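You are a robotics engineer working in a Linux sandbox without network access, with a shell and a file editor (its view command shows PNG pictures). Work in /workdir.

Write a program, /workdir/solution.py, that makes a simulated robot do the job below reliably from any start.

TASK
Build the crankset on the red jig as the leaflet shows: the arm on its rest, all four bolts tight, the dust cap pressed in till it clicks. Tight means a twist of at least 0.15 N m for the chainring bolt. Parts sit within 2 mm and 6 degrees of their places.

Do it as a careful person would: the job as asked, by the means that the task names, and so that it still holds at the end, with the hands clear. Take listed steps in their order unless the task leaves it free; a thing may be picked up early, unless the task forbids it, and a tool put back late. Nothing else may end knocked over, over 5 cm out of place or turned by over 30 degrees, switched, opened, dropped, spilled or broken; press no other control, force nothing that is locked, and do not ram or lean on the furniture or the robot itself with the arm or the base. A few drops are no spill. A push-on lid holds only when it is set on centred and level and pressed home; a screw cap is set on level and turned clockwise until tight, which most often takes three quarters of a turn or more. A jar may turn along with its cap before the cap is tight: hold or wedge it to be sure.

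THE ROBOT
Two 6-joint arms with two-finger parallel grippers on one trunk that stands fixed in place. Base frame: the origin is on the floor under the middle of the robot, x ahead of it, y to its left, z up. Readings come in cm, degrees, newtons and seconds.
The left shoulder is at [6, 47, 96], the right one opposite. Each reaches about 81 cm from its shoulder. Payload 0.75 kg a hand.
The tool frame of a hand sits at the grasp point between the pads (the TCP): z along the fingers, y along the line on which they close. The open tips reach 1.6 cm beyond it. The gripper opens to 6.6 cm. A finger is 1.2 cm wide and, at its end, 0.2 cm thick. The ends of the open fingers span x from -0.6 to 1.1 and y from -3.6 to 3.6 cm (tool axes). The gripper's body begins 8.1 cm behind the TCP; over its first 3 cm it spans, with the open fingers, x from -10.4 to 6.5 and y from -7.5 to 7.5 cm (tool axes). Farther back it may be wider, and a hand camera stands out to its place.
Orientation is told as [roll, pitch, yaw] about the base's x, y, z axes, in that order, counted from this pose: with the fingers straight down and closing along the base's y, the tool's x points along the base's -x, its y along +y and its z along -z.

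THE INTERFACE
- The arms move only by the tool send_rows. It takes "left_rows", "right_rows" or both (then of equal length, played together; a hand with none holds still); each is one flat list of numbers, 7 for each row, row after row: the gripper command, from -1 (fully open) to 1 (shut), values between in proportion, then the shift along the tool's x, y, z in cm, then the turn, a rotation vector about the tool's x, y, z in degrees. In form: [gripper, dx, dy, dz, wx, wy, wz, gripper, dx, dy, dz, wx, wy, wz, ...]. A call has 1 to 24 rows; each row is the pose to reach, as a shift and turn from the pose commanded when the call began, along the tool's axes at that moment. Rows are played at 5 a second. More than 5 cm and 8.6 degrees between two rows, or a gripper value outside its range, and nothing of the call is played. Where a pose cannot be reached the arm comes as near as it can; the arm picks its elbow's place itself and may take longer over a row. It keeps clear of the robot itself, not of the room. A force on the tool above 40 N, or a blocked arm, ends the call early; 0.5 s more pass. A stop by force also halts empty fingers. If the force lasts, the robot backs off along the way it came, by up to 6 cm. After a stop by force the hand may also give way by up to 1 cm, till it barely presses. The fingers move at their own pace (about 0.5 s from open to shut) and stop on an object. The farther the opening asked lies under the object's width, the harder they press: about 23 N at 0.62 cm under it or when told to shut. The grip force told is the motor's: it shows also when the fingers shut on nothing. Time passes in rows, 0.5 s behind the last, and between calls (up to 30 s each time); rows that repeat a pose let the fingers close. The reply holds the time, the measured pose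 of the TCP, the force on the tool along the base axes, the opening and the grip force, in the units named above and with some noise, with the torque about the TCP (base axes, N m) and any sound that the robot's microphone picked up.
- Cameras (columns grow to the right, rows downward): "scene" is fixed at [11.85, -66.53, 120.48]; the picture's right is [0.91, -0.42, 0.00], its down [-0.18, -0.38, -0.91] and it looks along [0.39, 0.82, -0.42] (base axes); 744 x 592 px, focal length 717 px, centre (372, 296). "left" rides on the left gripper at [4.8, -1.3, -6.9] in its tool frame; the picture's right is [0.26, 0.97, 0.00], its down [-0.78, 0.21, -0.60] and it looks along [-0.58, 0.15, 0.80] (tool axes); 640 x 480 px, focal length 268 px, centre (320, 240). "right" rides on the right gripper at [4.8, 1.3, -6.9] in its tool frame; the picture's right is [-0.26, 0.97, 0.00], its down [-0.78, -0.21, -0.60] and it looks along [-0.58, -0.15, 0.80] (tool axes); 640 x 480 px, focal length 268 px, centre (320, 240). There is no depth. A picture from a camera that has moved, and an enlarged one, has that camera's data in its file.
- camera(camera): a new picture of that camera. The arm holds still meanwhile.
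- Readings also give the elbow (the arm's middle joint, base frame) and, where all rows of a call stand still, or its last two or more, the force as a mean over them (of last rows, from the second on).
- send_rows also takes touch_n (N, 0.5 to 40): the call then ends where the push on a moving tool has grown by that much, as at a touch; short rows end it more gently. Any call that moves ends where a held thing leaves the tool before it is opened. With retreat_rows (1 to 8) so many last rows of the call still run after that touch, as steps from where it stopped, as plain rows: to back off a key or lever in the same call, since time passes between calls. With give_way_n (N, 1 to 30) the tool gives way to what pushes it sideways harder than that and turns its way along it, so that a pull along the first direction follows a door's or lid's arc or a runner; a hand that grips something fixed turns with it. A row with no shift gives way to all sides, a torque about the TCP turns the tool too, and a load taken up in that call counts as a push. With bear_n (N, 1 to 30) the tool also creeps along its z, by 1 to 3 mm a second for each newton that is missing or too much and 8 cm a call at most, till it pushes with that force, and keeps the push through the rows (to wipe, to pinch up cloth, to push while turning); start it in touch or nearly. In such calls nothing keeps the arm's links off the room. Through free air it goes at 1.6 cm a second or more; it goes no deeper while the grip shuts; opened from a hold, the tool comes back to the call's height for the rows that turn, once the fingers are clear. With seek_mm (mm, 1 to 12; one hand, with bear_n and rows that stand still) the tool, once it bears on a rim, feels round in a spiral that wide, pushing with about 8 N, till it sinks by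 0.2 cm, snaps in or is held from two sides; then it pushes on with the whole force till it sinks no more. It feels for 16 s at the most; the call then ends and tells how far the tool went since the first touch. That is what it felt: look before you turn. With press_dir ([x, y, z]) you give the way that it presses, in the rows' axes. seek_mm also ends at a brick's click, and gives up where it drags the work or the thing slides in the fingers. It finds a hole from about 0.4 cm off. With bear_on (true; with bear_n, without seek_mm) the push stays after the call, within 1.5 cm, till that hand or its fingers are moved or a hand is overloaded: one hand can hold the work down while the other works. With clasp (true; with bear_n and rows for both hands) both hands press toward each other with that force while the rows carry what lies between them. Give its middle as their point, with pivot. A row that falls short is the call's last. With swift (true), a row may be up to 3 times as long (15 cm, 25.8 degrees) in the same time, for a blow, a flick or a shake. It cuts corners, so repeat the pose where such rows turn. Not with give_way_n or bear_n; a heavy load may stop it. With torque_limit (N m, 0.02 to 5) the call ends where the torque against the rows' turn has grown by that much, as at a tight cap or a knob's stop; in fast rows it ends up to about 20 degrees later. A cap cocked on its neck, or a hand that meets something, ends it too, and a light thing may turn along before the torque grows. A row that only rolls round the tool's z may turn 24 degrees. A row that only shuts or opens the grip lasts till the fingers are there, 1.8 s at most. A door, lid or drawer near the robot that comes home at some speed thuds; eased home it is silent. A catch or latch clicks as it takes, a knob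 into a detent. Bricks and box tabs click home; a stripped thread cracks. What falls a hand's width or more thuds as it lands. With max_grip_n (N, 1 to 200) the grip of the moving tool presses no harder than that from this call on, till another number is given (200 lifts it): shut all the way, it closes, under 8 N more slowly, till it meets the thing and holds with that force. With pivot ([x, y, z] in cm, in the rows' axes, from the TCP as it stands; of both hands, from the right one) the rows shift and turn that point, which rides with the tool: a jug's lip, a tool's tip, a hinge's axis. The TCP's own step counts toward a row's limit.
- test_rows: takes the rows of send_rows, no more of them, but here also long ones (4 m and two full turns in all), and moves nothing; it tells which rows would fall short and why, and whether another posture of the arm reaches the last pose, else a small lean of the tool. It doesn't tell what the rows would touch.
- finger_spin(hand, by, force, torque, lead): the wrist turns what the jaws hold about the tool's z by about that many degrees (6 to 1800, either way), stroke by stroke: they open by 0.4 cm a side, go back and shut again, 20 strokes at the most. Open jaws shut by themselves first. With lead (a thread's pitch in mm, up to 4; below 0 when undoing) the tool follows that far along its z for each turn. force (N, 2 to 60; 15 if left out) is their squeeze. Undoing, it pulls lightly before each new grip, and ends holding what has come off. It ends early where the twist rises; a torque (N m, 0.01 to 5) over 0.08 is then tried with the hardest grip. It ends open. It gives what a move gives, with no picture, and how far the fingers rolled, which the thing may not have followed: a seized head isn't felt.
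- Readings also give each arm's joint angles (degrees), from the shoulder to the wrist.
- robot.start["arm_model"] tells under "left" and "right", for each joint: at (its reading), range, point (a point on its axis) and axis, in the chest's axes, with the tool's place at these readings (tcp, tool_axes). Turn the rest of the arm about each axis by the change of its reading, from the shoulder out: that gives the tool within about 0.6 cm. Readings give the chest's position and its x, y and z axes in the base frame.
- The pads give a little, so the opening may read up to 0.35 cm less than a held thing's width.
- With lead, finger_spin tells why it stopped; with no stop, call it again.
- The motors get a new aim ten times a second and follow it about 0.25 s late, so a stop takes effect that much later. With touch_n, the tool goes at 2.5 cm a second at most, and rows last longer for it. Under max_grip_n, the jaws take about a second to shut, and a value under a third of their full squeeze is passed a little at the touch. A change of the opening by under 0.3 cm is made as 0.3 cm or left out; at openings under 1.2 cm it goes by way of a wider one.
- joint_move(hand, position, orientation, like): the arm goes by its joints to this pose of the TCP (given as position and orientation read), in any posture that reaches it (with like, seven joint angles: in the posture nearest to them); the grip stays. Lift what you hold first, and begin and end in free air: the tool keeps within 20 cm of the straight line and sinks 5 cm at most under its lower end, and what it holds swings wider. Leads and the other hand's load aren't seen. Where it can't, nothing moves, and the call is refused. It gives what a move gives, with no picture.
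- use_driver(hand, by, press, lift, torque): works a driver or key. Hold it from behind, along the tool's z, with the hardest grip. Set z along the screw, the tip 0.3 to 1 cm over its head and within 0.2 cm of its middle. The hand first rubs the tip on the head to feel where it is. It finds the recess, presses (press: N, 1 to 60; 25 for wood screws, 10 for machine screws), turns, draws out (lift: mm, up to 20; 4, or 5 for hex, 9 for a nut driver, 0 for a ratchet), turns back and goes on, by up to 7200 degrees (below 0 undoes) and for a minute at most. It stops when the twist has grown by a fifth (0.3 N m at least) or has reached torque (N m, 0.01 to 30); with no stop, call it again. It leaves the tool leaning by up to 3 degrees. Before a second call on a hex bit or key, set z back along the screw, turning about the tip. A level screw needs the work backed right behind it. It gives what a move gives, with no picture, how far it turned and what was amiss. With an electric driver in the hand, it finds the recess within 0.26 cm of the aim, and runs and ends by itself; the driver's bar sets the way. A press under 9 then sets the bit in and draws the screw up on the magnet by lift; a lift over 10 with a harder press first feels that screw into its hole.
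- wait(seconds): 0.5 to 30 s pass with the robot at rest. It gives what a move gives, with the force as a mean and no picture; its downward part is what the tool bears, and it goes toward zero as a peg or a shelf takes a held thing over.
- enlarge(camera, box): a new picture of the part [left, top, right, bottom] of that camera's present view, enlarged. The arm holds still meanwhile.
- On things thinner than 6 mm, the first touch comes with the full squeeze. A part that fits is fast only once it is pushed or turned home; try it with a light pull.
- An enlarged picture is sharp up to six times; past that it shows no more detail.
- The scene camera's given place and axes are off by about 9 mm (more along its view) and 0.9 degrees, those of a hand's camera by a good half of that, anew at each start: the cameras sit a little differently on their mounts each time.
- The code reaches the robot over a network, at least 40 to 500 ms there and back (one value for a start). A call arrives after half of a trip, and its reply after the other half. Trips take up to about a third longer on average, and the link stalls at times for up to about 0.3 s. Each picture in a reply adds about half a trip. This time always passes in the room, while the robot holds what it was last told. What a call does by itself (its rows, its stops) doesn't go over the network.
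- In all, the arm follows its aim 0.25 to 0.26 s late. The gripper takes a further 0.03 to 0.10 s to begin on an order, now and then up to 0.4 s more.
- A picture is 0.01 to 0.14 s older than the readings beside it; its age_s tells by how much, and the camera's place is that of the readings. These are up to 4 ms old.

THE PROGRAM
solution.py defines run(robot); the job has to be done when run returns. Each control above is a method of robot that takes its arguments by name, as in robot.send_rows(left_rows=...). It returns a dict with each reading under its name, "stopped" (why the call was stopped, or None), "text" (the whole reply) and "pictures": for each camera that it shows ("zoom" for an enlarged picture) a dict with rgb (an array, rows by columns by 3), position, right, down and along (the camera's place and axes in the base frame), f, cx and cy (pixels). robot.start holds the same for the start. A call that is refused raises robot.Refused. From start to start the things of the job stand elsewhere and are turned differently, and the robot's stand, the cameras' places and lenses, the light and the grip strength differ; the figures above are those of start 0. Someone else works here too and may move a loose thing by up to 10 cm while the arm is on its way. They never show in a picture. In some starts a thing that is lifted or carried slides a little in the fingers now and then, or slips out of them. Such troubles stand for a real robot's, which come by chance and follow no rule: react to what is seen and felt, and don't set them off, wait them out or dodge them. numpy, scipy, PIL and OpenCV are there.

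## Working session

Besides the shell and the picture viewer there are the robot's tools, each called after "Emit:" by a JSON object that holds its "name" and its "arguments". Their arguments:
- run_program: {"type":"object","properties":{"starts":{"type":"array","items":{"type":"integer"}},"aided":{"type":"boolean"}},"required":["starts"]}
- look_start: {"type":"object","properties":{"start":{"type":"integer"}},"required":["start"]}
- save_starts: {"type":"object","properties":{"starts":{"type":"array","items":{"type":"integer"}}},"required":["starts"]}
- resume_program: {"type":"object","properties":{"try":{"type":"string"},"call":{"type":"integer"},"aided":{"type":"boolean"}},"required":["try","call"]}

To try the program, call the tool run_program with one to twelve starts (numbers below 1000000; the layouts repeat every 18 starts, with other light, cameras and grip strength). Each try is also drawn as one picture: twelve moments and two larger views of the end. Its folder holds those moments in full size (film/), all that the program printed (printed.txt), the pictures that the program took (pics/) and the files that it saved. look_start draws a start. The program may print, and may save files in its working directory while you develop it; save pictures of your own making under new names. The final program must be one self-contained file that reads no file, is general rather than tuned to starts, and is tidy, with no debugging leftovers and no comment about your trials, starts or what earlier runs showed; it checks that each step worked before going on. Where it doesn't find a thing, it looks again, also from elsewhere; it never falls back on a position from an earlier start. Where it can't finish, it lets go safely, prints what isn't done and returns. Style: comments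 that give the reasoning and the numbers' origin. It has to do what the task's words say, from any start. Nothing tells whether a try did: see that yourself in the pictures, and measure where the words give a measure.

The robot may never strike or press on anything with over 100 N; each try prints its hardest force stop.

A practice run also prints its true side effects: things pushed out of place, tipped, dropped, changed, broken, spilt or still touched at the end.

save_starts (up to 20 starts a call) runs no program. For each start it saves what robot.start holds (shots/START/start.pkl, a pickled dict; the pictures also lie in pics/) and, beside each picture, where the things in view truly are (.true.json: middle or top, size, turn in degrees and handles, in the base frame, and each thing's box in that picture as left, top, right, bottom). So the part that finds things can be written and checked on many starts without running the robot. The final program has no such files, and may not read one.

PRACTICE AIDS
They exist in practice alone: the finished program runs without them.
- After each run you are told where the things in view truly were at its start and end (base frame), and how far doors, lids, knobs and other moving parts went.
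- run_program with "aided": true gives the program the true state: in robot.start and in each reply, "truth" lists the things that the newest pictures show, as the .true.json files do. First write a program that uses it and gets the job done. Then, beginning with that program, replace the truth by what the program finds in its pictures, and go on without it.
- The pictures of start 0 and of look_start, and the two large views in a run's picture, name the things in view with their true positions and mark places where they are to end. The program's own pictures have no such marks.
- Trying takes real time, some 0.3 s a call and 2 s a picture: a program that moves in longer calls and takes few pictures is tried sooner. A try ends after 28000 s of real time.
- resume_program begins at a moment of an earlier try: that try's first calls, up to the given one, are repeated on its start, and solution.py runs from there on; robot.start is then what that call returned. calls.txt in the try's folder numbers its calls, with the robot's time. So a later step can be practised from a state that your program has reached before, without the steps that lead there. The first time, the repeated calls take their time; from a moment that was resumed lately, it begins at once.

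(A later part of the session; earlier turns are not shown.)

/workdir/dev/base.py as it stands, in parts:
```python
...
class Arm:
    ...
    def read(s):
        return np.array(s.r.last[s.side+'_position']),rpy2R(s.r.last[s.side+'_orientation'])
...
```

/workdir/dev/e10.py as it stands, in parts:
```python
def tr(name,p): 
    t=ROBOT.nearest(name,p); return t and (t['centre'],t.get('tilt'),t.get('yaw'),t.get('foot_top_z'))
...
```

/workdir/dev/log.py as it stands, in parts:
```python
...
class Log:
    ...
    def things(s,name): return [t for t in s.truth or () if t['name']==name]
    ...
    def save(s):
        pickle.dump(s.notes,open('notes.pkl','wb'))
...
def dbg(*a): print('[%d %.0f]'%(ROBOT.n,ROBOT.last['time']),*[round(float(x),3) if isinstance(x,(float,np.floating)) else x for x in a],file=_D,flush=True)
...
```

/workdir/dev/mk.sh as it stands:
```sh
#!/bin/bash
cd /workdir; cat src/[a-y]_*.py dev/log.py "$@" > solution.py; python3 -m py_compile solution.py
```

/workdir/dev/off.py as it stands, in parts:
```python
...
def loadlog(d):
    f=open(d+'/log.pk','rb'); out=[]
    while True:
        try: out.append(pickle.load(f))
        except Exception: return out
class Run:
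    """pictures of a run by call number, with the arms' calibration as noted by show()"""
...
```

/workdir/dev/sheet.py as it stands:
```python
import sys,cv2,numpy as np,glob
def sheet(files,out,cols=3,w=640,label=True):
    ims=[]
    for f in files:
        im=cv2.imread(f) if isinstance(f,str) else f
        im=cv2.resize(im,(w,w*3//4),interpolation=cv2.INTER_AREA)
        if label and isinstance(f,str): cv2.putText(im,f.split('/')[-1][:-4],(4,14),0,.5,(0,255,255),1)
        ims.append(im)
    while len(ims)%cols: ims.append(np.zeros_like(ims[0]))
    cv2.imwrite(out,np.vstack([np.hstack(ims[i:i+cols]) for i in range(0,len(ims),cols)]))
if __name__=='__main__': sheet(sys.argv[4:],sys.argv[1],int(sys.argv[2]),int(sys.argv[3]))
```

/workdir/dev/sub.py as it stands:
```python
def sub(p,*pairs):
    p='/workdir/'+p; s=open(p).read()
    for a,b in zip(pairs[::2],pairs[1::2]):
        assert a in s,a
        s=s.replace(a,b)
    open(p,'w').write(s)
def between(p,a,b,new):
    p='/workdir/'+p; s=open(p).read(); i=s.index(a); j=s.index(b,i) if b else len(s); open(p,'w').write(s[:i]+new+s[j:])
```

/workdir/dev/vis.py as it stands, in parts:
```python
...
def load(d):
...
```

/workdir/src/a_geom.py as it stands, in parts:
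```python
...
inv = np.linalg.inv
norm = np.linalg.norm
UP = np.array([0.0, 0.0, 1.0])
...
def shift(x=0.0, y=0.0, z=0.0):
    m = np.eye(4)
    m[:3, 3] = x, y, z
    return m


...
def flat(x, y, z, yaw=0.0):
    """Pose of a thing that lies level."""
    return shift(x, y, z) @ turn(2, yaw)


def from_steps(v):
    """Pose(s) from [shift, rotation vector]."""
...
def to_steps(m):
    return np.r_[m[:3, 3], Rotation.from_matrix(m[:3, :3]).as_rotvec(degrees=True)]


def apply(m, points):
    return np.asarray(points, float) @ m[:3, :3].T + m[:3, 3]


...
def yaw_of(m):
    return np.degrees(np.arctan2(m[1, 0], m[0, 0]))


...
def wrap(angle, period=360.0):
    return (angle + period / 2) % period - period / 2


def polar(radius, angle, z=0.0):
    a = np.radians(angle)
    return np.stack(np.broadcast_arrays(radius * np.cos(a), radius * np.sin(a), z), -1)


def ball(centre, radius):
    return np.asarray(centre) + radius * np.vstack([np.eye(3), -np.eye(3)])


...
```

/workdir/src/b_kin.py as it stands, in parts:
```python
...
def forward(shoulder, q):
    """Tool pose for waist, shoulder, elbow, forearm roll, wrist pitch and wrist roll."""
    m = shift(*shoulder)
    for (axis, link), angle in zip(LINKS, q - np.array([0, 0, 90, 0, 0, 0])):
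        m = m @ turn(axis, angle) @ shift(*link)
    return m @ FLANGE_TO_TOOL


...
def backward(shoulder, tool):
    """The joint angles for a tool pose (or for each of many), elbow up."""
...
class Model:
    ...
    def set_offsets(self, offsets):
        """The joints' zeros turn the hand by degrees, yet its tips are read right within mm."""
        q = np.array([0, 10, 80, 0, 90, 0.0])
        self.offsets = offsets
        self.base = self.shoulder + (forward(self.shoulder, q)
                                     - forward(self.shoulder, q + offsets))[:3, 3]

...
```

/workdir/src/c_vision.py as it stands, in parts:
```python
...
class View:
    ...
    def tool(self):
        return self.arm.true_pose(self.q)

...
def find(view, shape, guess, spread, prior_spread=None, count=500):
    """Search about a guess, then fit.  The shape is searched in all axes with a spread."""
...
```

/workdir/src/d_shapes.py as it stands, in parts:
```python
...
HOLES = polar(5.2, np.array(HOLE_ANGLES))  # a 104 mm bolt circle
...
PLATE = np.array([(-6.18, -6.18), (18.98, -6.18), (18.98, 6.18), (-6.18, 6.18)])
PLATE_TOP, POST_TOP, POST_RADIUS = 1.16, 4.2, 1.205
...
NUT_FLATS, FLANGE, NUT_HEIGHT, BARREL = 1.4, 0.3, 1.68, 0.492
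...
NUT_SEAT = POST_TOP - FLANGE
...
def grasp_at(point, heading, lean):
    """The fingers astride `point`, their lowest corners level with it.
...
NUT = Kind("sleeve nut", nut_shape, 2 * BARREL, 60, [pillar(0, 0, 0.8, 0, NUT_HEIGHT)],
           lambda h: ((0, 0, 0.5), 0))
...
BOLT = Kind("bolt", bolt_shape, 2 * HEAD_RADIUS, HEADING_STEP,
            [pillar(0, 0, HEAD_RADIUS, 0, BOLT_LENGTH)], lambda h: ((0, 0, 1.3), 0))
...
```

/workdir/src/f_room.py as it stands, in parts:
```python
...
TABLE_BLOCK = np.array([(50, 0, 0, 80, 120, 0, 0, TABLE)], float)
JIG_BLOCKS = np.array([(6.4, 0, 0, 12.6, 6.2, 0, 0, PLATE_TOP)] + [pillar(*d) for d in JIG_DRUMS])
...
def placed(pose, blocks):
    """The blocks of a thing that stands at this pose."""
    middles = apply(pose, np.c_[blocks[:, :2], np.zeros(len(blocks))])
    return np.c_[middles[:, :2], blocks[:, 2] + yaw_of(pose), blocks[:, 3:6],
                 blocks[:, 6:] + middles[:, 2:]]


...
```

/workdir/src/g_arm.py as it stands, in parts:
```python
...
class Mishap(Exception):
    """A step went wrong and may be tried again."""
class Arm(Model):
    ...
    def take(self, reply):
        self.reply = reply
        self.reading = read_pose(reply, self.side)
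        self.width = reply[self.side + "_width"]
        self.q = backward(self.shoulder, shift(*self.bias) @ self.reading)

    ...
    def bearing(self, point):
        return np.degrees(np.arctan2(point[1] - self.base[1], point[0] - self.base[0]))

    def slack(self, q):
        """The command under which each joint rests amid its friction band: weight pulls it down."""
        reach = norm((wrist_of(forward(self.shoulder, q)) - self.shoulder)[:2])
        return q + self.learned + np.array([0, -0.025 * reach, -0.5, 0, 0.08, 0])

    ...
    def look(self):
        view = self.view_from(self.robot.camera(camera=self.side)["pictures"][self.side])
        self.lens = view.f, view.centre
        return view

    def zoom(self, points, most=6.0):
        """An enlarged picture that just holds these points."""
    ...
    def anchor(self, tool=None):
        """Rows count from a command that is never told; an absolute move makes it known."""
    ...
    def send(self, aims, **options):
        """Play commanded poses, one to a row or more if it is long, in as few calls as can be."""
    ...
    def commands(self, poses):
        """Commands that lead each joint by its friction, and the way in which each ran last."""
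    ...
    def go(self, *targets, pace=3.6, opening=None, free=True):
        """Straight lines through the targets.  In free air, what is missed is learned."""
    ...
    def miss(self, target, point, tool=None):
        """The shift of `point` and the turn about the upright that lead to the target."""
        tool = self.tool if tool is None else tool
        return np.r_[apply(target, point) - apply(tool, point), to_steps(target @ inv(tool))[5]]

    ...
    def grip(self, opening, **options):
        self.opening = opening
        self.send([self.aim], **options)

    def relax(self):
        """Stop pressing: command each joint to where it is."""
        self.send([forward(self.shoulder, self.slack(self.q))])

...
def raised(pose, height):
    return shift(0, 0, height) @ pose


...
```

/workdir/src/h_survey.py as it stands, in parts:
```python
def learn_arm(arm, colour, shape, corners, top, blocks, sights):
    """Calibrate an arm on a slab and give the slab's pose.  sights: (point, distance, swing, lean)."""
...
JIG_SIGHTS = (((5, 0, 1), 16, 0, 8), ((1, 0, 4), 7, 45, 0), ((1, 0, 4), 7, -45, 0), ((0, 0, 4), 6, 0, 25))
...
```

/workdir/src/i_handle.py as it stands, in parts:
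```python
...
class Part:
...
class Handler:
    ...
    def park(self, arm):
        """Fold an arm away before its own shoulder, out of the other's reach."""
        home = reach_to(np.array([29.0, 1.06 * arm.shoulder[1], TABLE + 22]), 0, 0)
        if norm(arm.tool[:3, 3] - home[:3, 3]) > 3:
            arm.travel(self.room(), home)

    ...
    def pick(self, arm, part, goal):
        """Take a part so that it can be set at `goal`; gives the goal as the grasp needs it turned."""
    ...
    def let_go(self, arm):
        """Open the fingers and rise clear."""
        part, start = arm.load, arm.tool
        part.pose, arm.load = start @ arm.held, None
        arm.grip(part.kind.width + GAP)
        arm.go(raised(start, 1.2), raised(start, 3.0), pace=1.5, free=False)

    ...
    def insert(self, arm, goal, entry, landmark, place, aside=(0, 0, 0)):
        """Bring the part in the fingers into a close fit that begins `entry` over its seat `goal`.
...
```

View /workdir/start0/pics/000_scene.png

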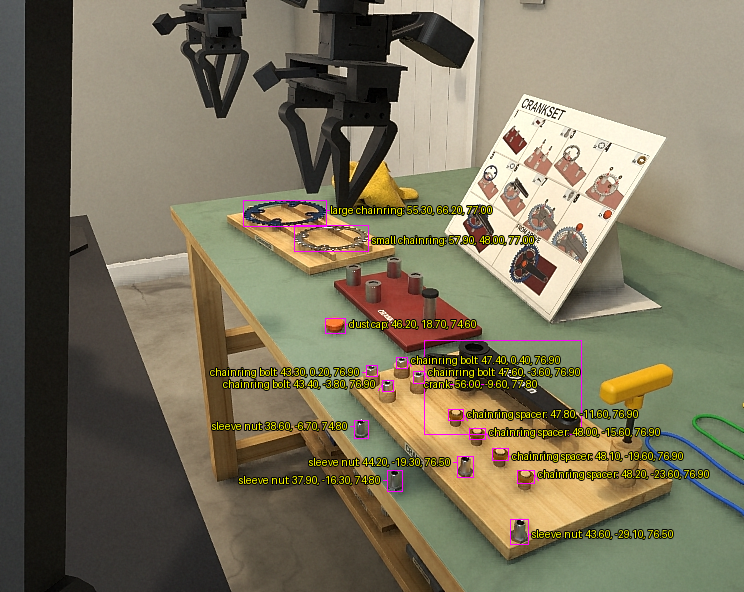

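```bash
cd /workdir
cat > dev/e13.py <<'E'
def run(robot):
    robot=Log(robot)
    try:
        H=Handler(robot); R,L=H.right,H.left
        n=[n for n in pickle.load(open('/workdir/runs/016_start14/notes.pkl','rb')) if n[0]=='show'][-1]
        L.set_offsets(n[4]); L.mount,L.gains,L.base=n[5],n[6],n[8]; L.opening=2.2; L.look(); L.anchor()
        P=n[7][0]; A,z=P[:2,3],P[2,3]; G=grasp_at(np.array([0,0,1.3]),0,25); y0=L.bearing(A)
        def pose(a,z): return flat(*A,z,y0+a)@G
        def now(): return round(wrap(yaw_of(L.tool@inv(G))-y0),1)
        def rd(): r=L.reply; return 'at',now(),'F',r['left_contact_force'],'T',r['left_ft_torque'],'w',L.width,r['left_grip_force'],(L.miss(pose(0,z),inv(G)[:3,3])*10).round(1)[:3],r['stopped']
        def T_(): L.zoom(ball(np.r_[A,z+1.3],1.3)); return tr('chainring bolt',np.r_[A,z]),tr('sleeve nut',np.r_[A,z])[1:]
        def turn_to(b,step=8,dz=0,**k):
            a=now(); aims,_=L.commands([pose(a,z+dz) for a in np.linspace(a,b,int(abs(a-b)/step)+2)[1:]])
            try: L.send(aims,**k)
            except Mishap as e: pass
        dbg(T_(),*rd())
        for lim in (.05,.1,.15,.2,.3,.45):
            turn_to(50); L.grip(0); turn_to(-50,dz=-.1,torque_limit=lim); dbg('limit',lim,*rd())
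            if L.reply['stopped']: dbg([l for l in L.reply['text'].split('\n') if not l.startswith(('left_','right_','chest'))])
            L.grip(2.2); dbg('   ',T_())
        for i in range(3):
            turn_to(-50); L.grip(0); turn_to(50,dz=-.05,torque_limit=.1 if i else 1); dbg('undo',*rd()); L.grip(2.2); dbg('   ',T_())
        # swift strokes, whole cycle in one call
        for i,lim in enumerate((.1,.15,.15,.2,.2,.25)):
            a=now(); n=int(abs(a-50)/24)+1
            seq=[(2.2,x) for x in np.linspace(a,50,n+1)[1:]]+[(2.2,50),(0,50)]+[(0,x) for x in np.linspace(50,-50,6)[1:]]+[(0,-50)]
            aims,_=L.commands([pose(x,z-.05) for o,x in seq])
            rows=[[float(np.clip(1-o/3.3,-1,1)),*to_steps(inv(L.aim)@p)] for (o,x),p in zip(seq,aims)]
            L.take(robot.send_rows(left_rows=np.ravel(rows).tolist(),swift=True,torque_limit=lim)); L.aim=L.reading if L.reply['stopped'] else aims[-1]
            dbg('swift',lim,*rd()); L.grip(2.2); dbg('   ',T_())
        L.go(raised(L.tool,4))
    except Mishap as e: dbg('MISHAP',e)
    finally: robot.save()
E
dev/mk.sh dev/e10.py dev/e13.py
```

```text
(no output)
```

Emit:
{"name": "resume_program", "arguments": {"try": "016_start14", "call": 169, "aided": true}}

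```text
start 14: the program ran to its end; ended at 414 s after 67 calls; force stops 0; side effects: none; picture: runs/017_start14/film.png
truly, at the start (base frame, cm): small chainring middle [53.6, 39.7, 77.0], turned -96.0 degrees; large chainring middle [55.4, 58.0, 77.0], turned -96.0 degrees; crank middle [57.3, -13.2, 77.8], turned -91.0 degrees; sleeve nut middle [39.9, -9.7, 74.8], turned 142.0 degrees; chainring spacer middle [49.1, -14.9, 76.9], turned -91.0 degrees; sleeve nut middle [39.8, 13.2, 74.8], turned -137.0 degrees; chainring spacer middle [49.0, -18.9, 76.9], turned -91.0 degrees; sleeve nut middle [43.0, 9.0, 74.8], turned 80.0 degrees; chainring spacer middle [49.0, -22.9, 76.9], turned -91.0 degrees; sleeve nut middle [38.7, -32.4, 74.8], turned -11.0 degrees; chainring spacer middle [48.9, -26.9, 76.9], turned -91.0 degrees; dust cap middle [41.3, -2.3, 74.6], turned 165.0 degrees; chainring bolt middle [45.0, -2.8, 76.9], turned -91.0 degrees; chainring bolt middle [45.0, -6.8, 76.9], turned -91.0 degrees; chainring bolt middle [49.2, -2.9, 76.9], turned -91.0 degrees; chainring bolt middle [49.2, -6.9, 76.9], turned -91.0 degrees
truly, at the end (base frame, cm): small chainring middle [53.6, 39.7, 77.0], turned -96.0 degrees; large chainring middle [55.4, 58.0, 77.0], turned -96.0 degrees; crank middle [57.3, -13.2, 77.8], turned -91.0 degrees; sleeve nut middle [39.9, -9.7, 74.8], turned 142.0 degrees; chainring spacer middle [49.1, -14.9, 76.9], turned -91.0 degrees; sleeve nut middle [61.7, 17.7, 78.8], turned -151.0 degrees; chainring spacer middle [49.0, -18.9, 76.9], turned -91.0 degrees; sleeve nut middle [43.0, 9.0, 74.8], turned 80.0 degrees; chainring spacer middle [49.0, -22.9, 76.9], turned -91.0 degrees; sleeve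 nut middle [38.7, -32.4, 74.8], turned -11.0 degrees; chainring spacer middle [48.9, -26.9, 76.9], turned -91.0 degrees; dust cap middle [41.3, -2.3, 74.6], turned 165.0 degrees; chainring bolt middle [61.7, 17.7, 79.6], turned -60.0 degrees; chainring bolt middle [44.9, -6.8, 76.9], turned -91.0 degrees; chainring bolt middle [49.2, -2.9, 76.9], turned -91.0 degrees; chainring bolt middle [49.1, -6.9, 76.9], turned -91.0 degrees
```

```bash
cd /workdir; cut -c1-330 runs/017*/dbg.txt
```

```text
[3 300] (([61.7, 17.7, 79.6], 0, -64.0, [78.6, 80.5]), (0, -155.0, [78.0, 79.7])) at -52.2 F [9.7, -2.9, -0.8] T [-0.05, 0.32, -0.1] w 2.18 0.1 [-2.  -0.4  0.6] None
[6 306] limit 0.05 at 47.1 F [-13.9, 9.6, -1.2] T [-0.31, -0.17, 0.04] w 1.06 33.1 [ 0.8  0.7 -1.1] stopped in row 3 (left hand): the torque grew by the amount asked; the commanded pose is now the measured one
[6 306] ['time: 305.8', "left joints allow a turn about the tool's z of: [230.0, -110.0]", 'stopped in row 3 (left hand): the torque grew by the amount asked; the commanded pose is now the measured one']
[8 307]     (([61.7, 17.8, 79.6], 1, -64.0, [78.7, 80.6]), (1, -155.0, [78.0, 79.7]))
[11 314] limit 0.1 at -50.3 F [-17.8, 6.2, 2.1] T [0.06, -0.18, 0.05] w 0.0 25.9 [ -6.7   1.3 -13.1] None
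[13 315]     (([61.7, 17.7, 79.6], 1, -63.0, [78.6, 80.6]), (1, -153.0, [78.0, 79.7]))
[16 324] limit 0.15 at -50.2 F [-17.9, 7.5, 1.9] T [0.06, -0.26, 0.09] w 0.0 25.8 [ -6.6  -0.  -13.1] None
[18 325]     (([61.7, 17.7, 79.6], 0, -62.0, [78.6, 80.5]), (0, -153.0, [78.0, 79.7]))
[21 334] limit 0.2 at -50.2 F [-18.1, 6.1, 1.1] T [0.11, -0.22, 0.05] w 0.0 25.9 [ -6.7   1.  -13.7] None
[23 335]     (([61.7, 17.7, 79.6], 0, -62.0, [78.6, 80.5]), (0, -153.0, [78.0, 79.7]))
[26 344] limit 0.3 at -50.2 F [-17.2, 7.3, 1.3] T [0.07, -0.27, 0.04] w 0.0 26.5 [ -6.7   0.5 -13.7] None
[28 345]     (([61.7, 17.7, 79.6], 0, -62.0, [78.6, 80.5]), (0, -153.0, [78.0, 79.7]))
[31 353] limit 0.45 at -50.1 F [-17.5, 5.4, 1.3] T [0.05, -0.24, 0.06] w 0.0 25.4 [ -6.3   1.3 -12.6] None
[33 354]     (([61.7, 17.7, 79.6], 0, -62.0, [78.6, 80.5]), (0, -153.0, [78.0, 79.7]))
[36 360] undo at 49.6 F [-15.9, 11.2, 2.0] T [-0.27, -0.09, -0.08] w 0.0 25.9 [ -4.8   4.3 -13.8] None
[38 362]     (([61.7, 17.7, 79.6], 0, -62.0, [78.6, 80.5]), (0, -153.0, [78.0, 79.7]))
[41 370] undo at 49.7 F [-15.8, 10.2, 0.7] T [-0.23, -0.1, -0.05] w 0.0 25.7 [ -5.9   3.3 -14. ] None
[43 372]     (([61.7, 17.7, 79.6], 0, -62.0, [78.6, 80.5]), (0, -153.0, [78.0, 79.7]))
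[46 380] undo at 49.6 F [-9.6, 7.5, 1.3] T [-0.2, -0.03, -0.06] w 0.0 25.5 [ -5.8   4.2 -14.1] None
[48 382]     (([61.7, 17.7, 79.6], 0, -62.0, [78.6, 80.5]), (0, -152.0, [78.0, 79.7]))
[49 385] swift 0.1 at -50.1 F [-18.1, 6.7, 1.2] T [-0.1, -0.28, 0.14] w 0.0 25.3 [ -6.5  -0.2 -13.7] None
[51 387]     (([61.7, 17.7, 79.6], 0, -62.0, [78.6, 80.5]), (0, -152.0, [78.0, 79.7]))
[52 391] swift 0.15 at -50.1 F [-18.3, 6.3, 1.2] T [0.08, -0.28, 0.12] w 0.0 25.2 [ -7.4   0.4 -14.4] None
[54 392]     (([61.7, 17.7, 79.6], 0, -61.0, [78.6, 80.5]), (0, -151.0, [78.0, 79.7]))
[55 396] swift 0.15 at -50.0 F [-18.7, 6.2, 1.1] T [0.06, -0.29, 0.12] w 0.0 25.2 [ -8.3  -0.8 -13.9] None
[57 397]     (([61.7, 17.7, 79.6], 0, -60.0, [78.6, 80.5]), (0, -151.0, [78.0, 79.7]))
[58 401] swift 0.2 at -50.0 F [-19.7, 7.1, 0.8] T [0.08, -0.27, 0.1] w 0.0 25.1 [ -7.    0.1 -14.2] None
[60 402]     (([61.7, 17.7, 79.6], 0, -60.0, [78.6, 80.5]), (0, -151.0, [78.0, 79.7]))
[61 406] swift 0.2 at -50.1 F [-18.3, 5.6, 1.7] T [0.08, -0.27, 0.07] w 0.0 26.1 [ -6.7   1.2 -14.3] None
[63 408]     (([61.7, 17.7, 79.6], 0, -60.0, [78.6, 80.5]), (0, -151.0, [78.0, 79.7]))
[64 411] swift 0.25 at -50.2 F [-19.1, 6.8, 1.1] T [0.05, -0.26, 0.09] w 0.0 25.5 [ -7.3   0.1 -14.2] None
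[66 412]     (([61.7, 17.7, 79.6], 0, -60.0, [78.6, 80.5]), (0, -151.0, [78.0, 79.7]))
```

```bash
cd /workdir; python3 - <<'E'
exec(open('dev/sub.py').read())
sub('dev/e13.py',"            except Mishap as e: pass\n","            except Mishap as e: dbg('   stop',*rd()); L.grip(2.2); L.anchor()\n",
"(.05,.1,.15,.2,.3,.45)","(.1,.15,.2,.3,.45)",
"dbg('swift',lim,*rd()); L.grip(2.2);","dbg('swift',lim,*rd()); st=L.reply['stopped']; L.grip(2.2); st and L.anchor();")
E
dev/mk.sh dev/e10.py dev/e13.py
```

```text
(no output)
```

Emit:
{"name": "resume_program", "arguments": {"try": "016_start14", "call": 169, "aided": true}}

```text
start 14: the program ran to its end; ended at 409 s after 68 calls; force stops 0; side effects: none; picture: runs/018_start14/film.png
truly, at the start (base frame, cm): small chainring middle [53.6, 39.7, 77.0], turned -96.0 degrees; large chainring middle [55.4, 58.0, 77.0], turned -96.0 degrees; crank middle [57.3, -13.2, 77.8], turned -91.0 degrees; sleeve nut middle [39.9, -9.7, 74.8], turned 142.0 degrees; chainring spacer middle [49.1, -14.9, 76.9], turned -91.0 degrees; sleeve nut middle [39.8, 13.2, 74.8], turned -137.0 degrees; chainring spacer middle [49.0, -18.9, 76.9], turned -91.0 degrees; sleeve nut middle [43.0, 9.0, 74.8], turned 80.0 degrees; chainring spacer middle [49.0, -22.9, 76.9], turned -91.0 degrees; sleeve nut middle [38.7, -32.4, 74.8], turned -11.0 degrees; chainring spacer middle [48.9, -26.9, 76.9], turned -91.0 degrees; dust cap middle [41.3, -2.3, 74.6], turned 165.0 degrees; chainring bolt middle [45.0, -2.8, 76.9], turned -91.0 degrees; chainring bolt middle [45.0, -6.8, 76.9], turned -91.0 degrees; chainring bolt middle [49.2, -2.9, 76.9], turned -91.0 degrees; chainring bolt middle [49.2, -6.9, 76.9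], turned -91.0 degrees
truly, at the end (base frame, cm): small chainring middle [53.6, 39.7, 77.0], turned -96.0 degrees; large chainring middle [55.4, 58.0, 77.0], turned -96.0 degrees; crank middle [57.3, -13.2, 77.8], turned -91.0 degrees; sleeve nut middle [39.9, -9.7, 74.8], turned 142.0 degrees; chainring spacer middle [49.1, -14.9, 76.9], turned -91.0 degrees; sleeve nut middle [67.2, 15.5, 74.7], turned 72.0 degrees; chainring spacer middle [49.0, -18.9, 76.9], turned -91.0 degrees; sleeve nut middle [43.0, 9.0, 74.8], turned 80.0 degrees; chainring spacer middle [49.0, -22.9, 76.9], turned -91.0 degrees; sleeve nut middle [38.7, -32.4, 74.8], turned -11.0 degrees; chainring spacer middle [48.9, -26.9, 76.9], turned -91.0 degrees; dust cap middle [41.3, -2.3, 74.6], turned 165.0 degrees; chainring bolt middle [66.5, 15.8, 74.7], turned 62.0 degrees; chainring bolt middle [44.9, -6.8, 76.9], turned -91.0 degrees; chainring bolt middle [49.2, -2.9, 76.9], turned -91.0 degrees; chainring bolt middle [49.1, -6.9, 76.9], turned -91.0 degrees
```

```bash
cd /workdir; cut -c1-200 runs/018*/dbg.txt
```

```text
[3 300] (([61.7, 17.7, 79.6], 0, -64.0, [78.6, 80.5]), (0, -155.0, [78.0, 79.7])) at -52.2 F [9.7, -2.9, -0.8] T [-0.05, 0.32, -0.1] w 2.18 0.1 [-2.  -0.4  0.6] None
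[6 306]    stop at 46.8 F [-14.1, 9.7, -1.2] T [-0.32, -0.19, 0.03] w 1.06 33.1 [ 0.8  0.6 -1.1] stopped in row 3 (left hand): the torque grew by the amount asked; the commanded pose is now the measur
[8 308] limit 0.1 at 46.9 F [-4.8, 2.7, -0.5] T [0.0, -0.05, -0.04] w 2.16 0.0 [-0.  -0.9 -3.2] None
[10 309]     (([61.7, 17.8, 79.6], 1, -64.0, [78.7, 80.6]), (1, -155.0, [78.0, 79.7]))
[13 313]    stop at 34.8 F [-11.1, 7.3, -2.4] T [-0.32, -0.25, 0.04] w 1.12 33.2 [ 1.   0.2 -1. ] stopped in row 3 (left hand): the torque grew by the amount asked; the commanded pose is now the measu
[15 315] limit 0.15 at 34.5 F [-8.4, 5.2, -1.6] T [-0.1, -0.31, -0.09] w 2.21 0.0 [ 1.  -0.1 -1.2] None
[17 316]     (([61.6, 17.8, 79.6], 2, -64.0, [78.7, 80.6]), (2, -155.0, [78.0, 79.8]))
[20 323] limit 0.2 at -49.5 F [-17.5, 5.9, 2.6] T [0.06, -0.19, 0.16] w 1.18 33.1 [-0.7  0.7 -0.3] None
[22 324]     (([61.7, 17.7, 79.6], 0, -64.0, [78.6, 80.5]), (0, -155.0, [78.0, 79.7]))
[25 334] limit 0.3 at -49.5 F [-17.8, 5.9, 2.0] T [0.04, -0.2, 0.2] w 1.18 33.6 [-0.5  0.8 -1. ] None
[27 335]     (([61.7, 17.7, 79.6], 0, -64.0, [78.6, 80.5]), (0, -155.0, [78.0, 79.7]))
[30 344] limit 0.45 at -49.6 F [-17.4, 6.2, 3.2] T [0.04, -0.19, 0.14] w 1.18 33.0 [-0.3  0.6 -1.1] None
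[32 346]     (([61.7, 17.7, 79.6], 1, -65.0, [78.6, 80.6]), (1, -155.0, [78.0, 79.7]))
[35 352]    stop at 49.9 F [1.3, -1.3, 0.5] T [0.13, 0.03, -0.01] w 0.0 25.3 [0.6 1.2 0.5] stopped in row 13 (left hand): the held thing left the tool; the commanded pose is now the measured one
[37 354] undo at 49.8 F [-10.6, 7.4, -1.1] T [-0.07, -0.28, -0.11] w 2.21 0.1 [ 0.7  1.1 -0.8] None
[39 355]     (([66.5, 15.8, 74.7], 95, 62.0, [73.7, 75.7]), (95, 72.0, [73.6, 75.9]))
[42 364] undo at 49.7 F [-15.4, 10.5, 1.8] T [-0.24, -0.06, -0.05] w 0.0 25.5 [0.9 1.5 0.7] None
[44 366]     (([66.5, 15.8, 74.7], 95, 62.0, [73.7, 75.7]), (95, 72.0, [73.6, 75.9]))
[47 375] undo at 50.1 F [-14.9, 10.5, 1.6] T [-0.21, -0.09, -0.07] w 0.0 26.2 [ 0.8  1.  -0.3] None
[49 376]     (([66.5, 15.8, 74.7], 95, 62.0, [73.7, 75.7]), (95, 72.0, [73.6, 75.9]))
[50 380] swift 0.1 at -49.9 F [-18.0, 6.3, 2.3] T [0.1, -0.29, 0.06] w 0.0 25.7 [-0.4 -2.   0.6] None
[52 381]     (([66.5, 15.8, 74.7], 95, 62.0, [73.7, 75.7]), (95, 72.0, [73.6, 75.9]))
[53 385] swift 0.15 at -50.1 F [-16.5, 4.9, 0.9] T [0.07, -0.3, 0.09] w 0.0 25.6 [-0.7 -2.7  0.8] None
[55 386]     (([66.5, 15.8, 74.7], 95, 62.0, [73.7, 75.7]), (95, 72.0, [73.6, 75.9]))
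[56 390] swift 0.15 at -49.9 F [-18.7, 6.7, 0.5] T [0.06, -0.29, 0.07] w 0.0 25.6 [-2.3 -2.8  0.8] None
[58 391]     (([66.5, 15.8, 74.7], 95, 62.0, [73.7, 75.7]), (95, 72.0, [73.6, 75.9]))
[59 396] swift 0.2 at -49.9 F [-19.0, 5.5, 1.8] T [0.04, -0.28, 0.07] w 0.0 25.8 [-1.6 -2.8  0.2] None
[61 397]     (([66.5, 15.8, 74.7], 95, 62.0, [73.7, 75.7]), (95, 72.0, [73.6, 75.9]))
[62 401] swift 0.2 at -49.9 F [-18.2, 6.6, 1.8] T [0.05, -0.26, 0.11] w 0.0 25.2 [-1.2 -2.2  0.1] None
[64 402]     (([66.5, 15.8, 74.7], 95, 62.0, [73.7, 75.7]), (95, 72.0, [73.6, 75.9]))
[65 406] swift 0.25 at -50.0 F [-18.2, 7.1, 1.2] T [0.07, -0.29, 0.13] w 0.0 25.6 [-0.6 -2.2 -0.3] None
[67 407]     (([66.5, 15.8, 74.7], 95, 62.0, [73.7, 75.7]), (95, 72.0, [73.6, 75.9]))
```

```bash
cd /workdir
cat > /tmp/a.py <<'E'
exec(open('/workdir/dev/off.py').read())
import collections
for d in sorted(glob.glob('/workdir/runs/*')):
    if os.path.exists(d+'/log.pk'): L=loadlog(d)
    elif os.path.exists(d+'/log.pkl'): L=pickle.load(open(d+'/log.pkl','rb'))
    else: continue
    o=collections.defaultdict(list)
    for n,k,r in L:
        for s in('left','right'):
            if r.get(s+'_grip_force',0)>8: o[s[0],round(r[s+'_width']*2)/2].append(r[s+'_grip_force'])
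    print(d[14:],{k:round(np.median(v),1) for k,v in sorted(o.items())})
T=json.load(open('/workdir/shots/0/pics/000_scene.true.json'))
print(T.keys(),set(t['name'] for t in T['things']))
R=Run('012_start5'); seen={}
for n,k,r in R.log:
    for t in r.get('truth') or (): seen[t['name']]=t
for k in seen:
    if k in('t-handle hex key','crank jig','leaflet','crank board'): print(seen[k])
E
python3 /tmp/a.py; ls; ls /tmp/*.png | head -50
```

```text
003_start0 {}
004_start0 {('r', 0.0): np.float64(18.4)}
004_start13 {}
004_start5 {}
004_start7 {}
006_start0 {}
006_start7 {}
006_start8 {}
007_start1 {('l', 1.0): np.float64(33.0)}
007_start10 {('l', 1.0): np.float64(24.0)}
007_start7 {('l', 0.0): np.float64(24.2)}
008_start10 {}
009_start10 {}
010_start1 {('l', 0.0): np.float64(25.8)}
010_start10 {('l', 1.0): np.float64(23.9)}
010_start7 {}
011_start12 {('r', 0.0): np.float64(25.9)}
011_start6 {('r', 0.0): np.float64(25.8)}
012_start12 {('r', 1.0): np.float64(33.0), ('r', 1.5): np.float64(33.0), ('r', 2.5): np.float64(32.6), ('r', 3.0): np.float64(32.8)}
012_start5 {('r', 1.0): np.float64(33.1), ('r', 1.5): np.float64(33.0), ('r', 2.5): np.float64(32.8), ('r', 3.0): np.float64(32.9)}
013_start1 {('l', 1.0): np.float64(32.9), ('r', 1.0): np.float64(33.1)}
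013_start13 {('l', 1.0): np.float64(28.1)}
013_start5 {}
014_start1 {('l', 1.5): np.float64(33.0), ('l', 3.0): np.float64(32.9), ('r', 1.5): np.float64(33.0), ('r', 3.0): np.float64(32.8)}
015_start1 {('l', 1.0): np.float64(33.0), ('r', 1.0): np.float64(33.0)}
016_start1 {('l', 0.0): np.float64(23.8), ('l', 1.0): np.float64(33.1)}
016_start14 {('l', 1.0): np.float64(32.9)}
017_start14 {('l', 0.0): np.float64(25.8), ('l', 1.0): np.float64(33.1)}
018_start14 {('l', 0.0): np.float64(25.6), ('l', 1.0): np.float64(33.1)}
dict_keys(['time_s', 'things']) {'crank', 'small chainring', 'chainring bolt', 'dust cap', 'sleeve nut', 'chainring spacer', 'large chainring'}
__pycache__
bak
dev
pics
runs
shots
solution.py
src
start0
/tmp/a.png
/tmp/b.png
/tmp/leaf.png
/tmp/m0.png
/tmp/m1.png
```

View /tmp/leaf.png

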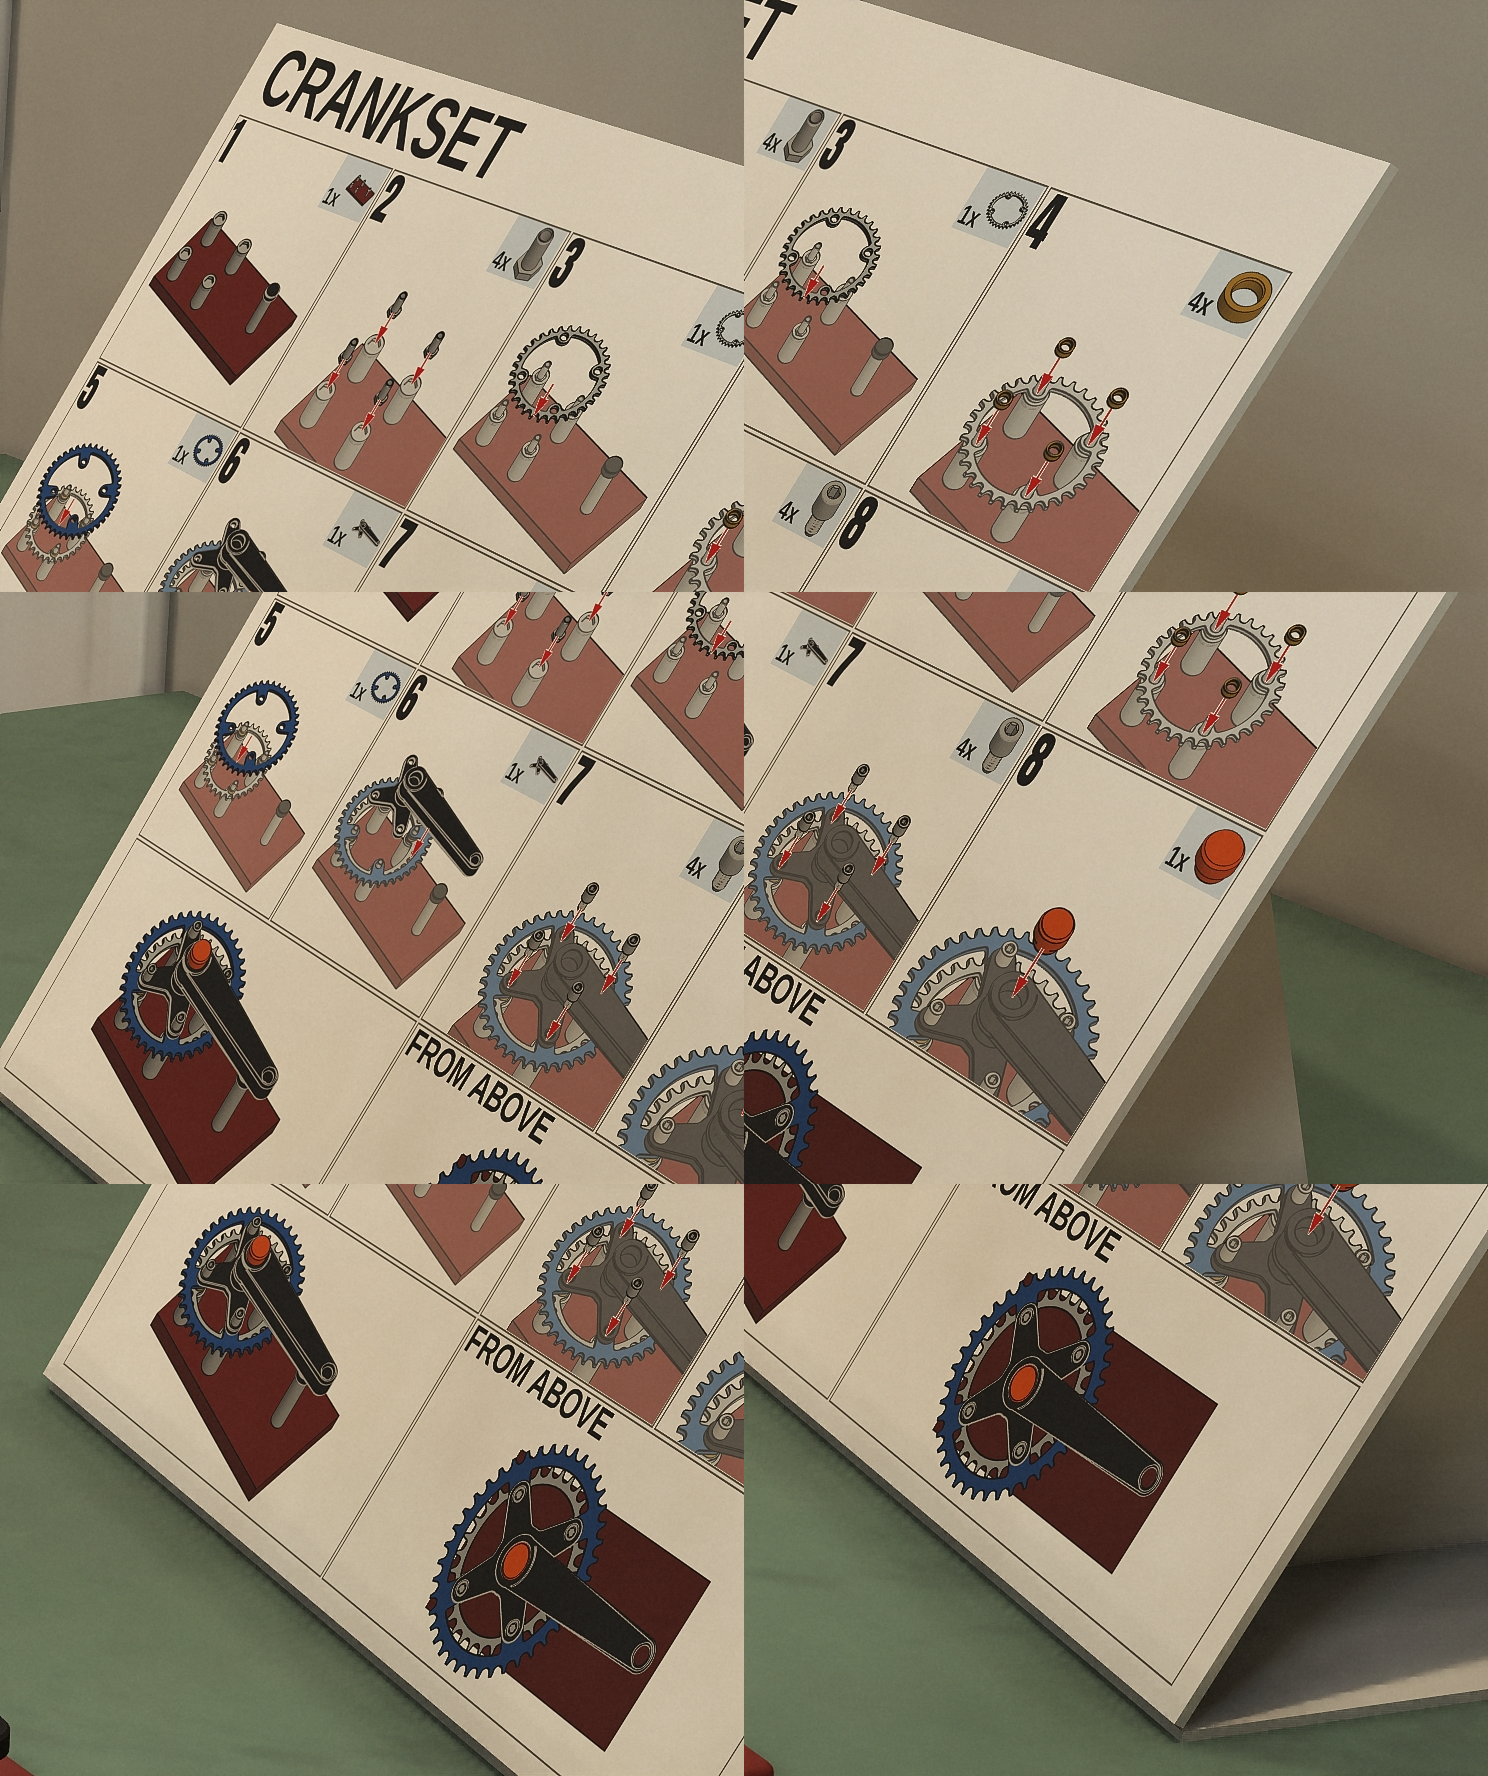

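```bash
cd /workdir; cat > /tmp/a.py <<'E'
exec(open('/workdir/dev/off.py').read())
for k in (0,5,7,13):
    L=pickle.load(open(f'/workdir/runs/004_start{k}/log.pkl','rb')); seen={}
    for i,(n,kk,r) in enumerate(L):
        for t in r.get('truth') or (): seen.setdefault(t['name'],[t]).append(i)
    for n in seen:
        if n in('t-handle hex key','crank jig','leaflet','crank board'): print(k,seen[n])
for d in sorted(glob.glob('/workdir/runs/*')):
    if os.path.exists(d+'/log.pk'):
        seen={}
        for i,(n,kk,r) in enumerate(loadlog(d)):
            for t in r.get('truth') or (): seen.setdefault(t['name'],[t]).append(i)
        for n in seen:
            if n in('t-handle hex key','crank jig'): print(d[14:],seen[n][:6])
E
python3 /tmp/a.py | cut -c1-260
```

```text
013_start1 [{'name': 't-handle hex key', 'centre': [53.6, -33.6, 81.6], 'size': [1.8, 8.0, 11.8], 'yaw': -91.0, 'tilt': 0, 'foot_top_z': [75.7, 87.5]}, 18]
014_start1 [{'name': 'crank jig', 'centre': [53.0, 15.0, 77.2], 'size': [25.2, 12.4, 6.5], 'yaw': -90.0, 'tilt': 0, 'foot_top_z': [74.0, 80.5]}, 156, 157, 158, 159, 160]
015_start1 [{'name': 'crank jig', 'centre': [53.0, 15.0, 77.2], 'size': [25.2, 12.4, 6.5], 'yaw': -90.0, 'tilt': 0, 'foot_top_z': [74.0, 80.5]}, 0, 11, 12, 13, 14]
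```

```bash
cd /workdir; python3 - <<'E'
exec(open('dev/sub.py').read())
between('src/g_arm.py','    def send(self','    def between(','''    def send(self, aims, openings=None, **options):
        """Play commanded poses, one to a row or more if it is long, in as few calls as can be."""
        rows, longest = [(self.aim, self.opening)], 3 if options.get("swift") else 1
        for aim, opening in zip(aims, openings or [self.opening] * len(aims)):
            last, step = rows[-1][0], to_steps(inv(rows[-1][0]) @ aim)
            count = int(max(norm(step[:3]) / 4.9, norm(step[3:]) / 8.5) / longest) + 1
            rows += [(last @ from_steps(step * (i + 1) / count), opening) for i in range(count)]
        for first in range(1, len(rows), 24):
            part = rows[first:first + 24]
            numbers = [[np.clip(1 - opening / 3.3, -1, 1), *to_steps(inv(self.aim) @ pose)]
                       for pose, opening in part]
            self.take(self.robot.send_rows(**{self.side + "_rows": np.ravel(numbers).tolist()},
                                           **options))
            self.aim, self.opening = part[-1]
            if self.reply["stopped"]:
                self.aim = forward(self.shoulder, self.slack(self.q))  # it stays where it is
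                raise Mishap(f"the {self.side} arm stopped: {self.reply['stopped']}")

''')
E
cat > dev/e14.py <<'E'
def run(robot):
    robot=Log(robot)
    try:
        H=Handler(robot); R,L=H.right,H.left; nuts=robot.things('sleeve nut'); bolts=robot.things('chainring bolt')
        R.anchor(); H.park(R)
        H.J=J=learn_arm(L,redness,jig_shape,PLATE,PLATE_TOP,JIG_BLOCKS,JIG_SIGHTS); H.furniture=np.vstack([TABLE_BLOCK,placed(J,JIG_BLOCKS)])
        d=lambda t:norm(np.array(t['centre'])-L.base); nuts.sort(key=d); bolts.sort(key=d)
        H.parts=[Part(NUT,flat(*t['centre'][:2],74+1.7*(t['centre'][2]>75.6))) for t in nuts[:1]]+[Part(BOLT,flat(*t['centre'][:2],76)) for t in bolts]
        h=np.argmin([norm(apply(J,h)-L.base) for h in HOLES]); post=J@shift(*HOLES[h]+POST_TOP*UP); place=J@shift(*HOLES[h]+NUT_SEAT*UP)
        goal=H.pick(L,H.parts[0],post@flat(0,0,-FLANGE,30)); H.insert(L,goal,FLANGE,post_shape,post); L.relax(); H.let_go(L); H.parts[0].pose=goal
        part=H.parts[1]; goal=H.pick(L,part,raised(place,NUT_HEIGHT-.3)); T=H.insert(L,goal,.3,barrel_shape,place)
        A=apply(T.target@L.held,(0,0,0))[:2]+polar(.04,L.q[0])[:2]; z=goal[2,3]; L.relax(); H.let_go(L); part.pose=goal
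        G=grasp_at(np.array([0,0,1.3]),0,0); y0=L.bearing(A); W=70
        def pose(a,z): return flat(*A,z,y0+a)@G
        def now(): return round(wrap(yaw_of(L.tool@inv(G))-y0),1)
        def rd(): r=L.reply; return 'at',now(),'F',r['left_contact_force'],'T',r['left_ft_torque'],'w',L.width,r['left_grip_force'],(L.miss(pose(0,z),inv(G)[:3,3])*10).round(1)[:3],(r['stopped'] or '')[:60]
        def T_():
            v=L.zoom(ball(np.r_[A,z+1.3],1.3)); f=find(v,head_shape,flat(*A,z),(.08,.08,.1,1,1,.01))
            return tr('chainring bolt',np.r_[A,z]),tr('sleeve nut',np.r_[A,z])[1:],f.share,f.pose[:3,3]-np.r_[A,z]
        def strokes(count,**k):
            seq=[]; a=now()
            for i in range(count):
                seq+=[(2.3,x) for x in np.linspace(a,W,int(abs(a-W)/24)+2)[1:]]+[(2.3,W),(0,W)]+[(0,x) for x in np.linspace(W,-W,int(W/12)+2)[1:]]+[(0,-W),(2.3,-W)]; a=-W
            aims,_=L.commands([pose(x,z) for o,x in seq])
            try: L.send(aims,[o for o,x in seq],swift=True,**k)
            except Mishap: dbg('   stop',*rd()); L.grip(2.3); L.anchor()
        L.go(raised(pose(W,z),2.5),pose(W,z),pace=1.5,opening=2.3); dbg(*rd(),T_())
        for i in range(22):
            strokes(1,max_grip_n=14); t=T_(); dbg('stroke',i,*rd(),t); z=max(z-.125*2*W/360,78.6)
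            if t[0][1]>20: raise Mishap('fell')
            if i and t[0][0][2]<79.75 and abs(wrap(t[0][2]-last))<15: break
            last=t[0][2]
        z=78.6
        for g in (18,24,200):
            L.go(pose(40,z),free=False); L.grip(0,max_grip_n=g); L.grip(0); out=[]
            cmd=backward(L.shoulder,L.aim); 
            for a in np.arange(37,-45,-4):
                aims,_=L.commands([pose(a,z)]); L.send(aims); r=L.reply
                out.append((now(),np.dot(r['left_ft_torque'],L.tool[:3,2])*100,(backward(L.shoulder,L.aim)-L.q)[5]*10,L.width*100))
            dbg('grip',g,r['left_grip_force']); dbg('\n',np.array(out).T.round().astype(int)); L.grip(2.3); dbg('   ',T_())
        L.go(pose(40,z),free=False); out=[]
        for a in np.arange(37,0,-4):
            aims,_=L.commands([pose(a,z)]); L.send(aims); r=L.reply
            out.append((now(),np.dot(r['left_ft_torque'],L.tool[:3,2])*100,(backward(L.shoulder,L.aim)-L.q)[5]*10,L.width*100))
        dbg('free\n',np.array(out).T.round().astype(int))
        for lim in (.15,.2,.25,.3): strokes(1,torque_limit=lim); dbg('limit',lim,*rd(),T_())
        L.go(pose(0,z),free=False)
        for tq in (.15,.4):
            r=robot.finger_spin(hand='left',by=120,torque=tq,lead=1.25); L.take(r); dbg('spin',tq,[l for l in r['text'].split('\n') if not l.startswith(('left_','right_','chest'))],T_())
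        L.opening=2.3; L.anchor(); L.go(raised(L.tool,4))
    except Mishap as e: dbg('MISHAP',e)
    finally: robot.save()
E
dev/mk.sh dev/e10.py dev/e14.py
```

```text
(no output)
```

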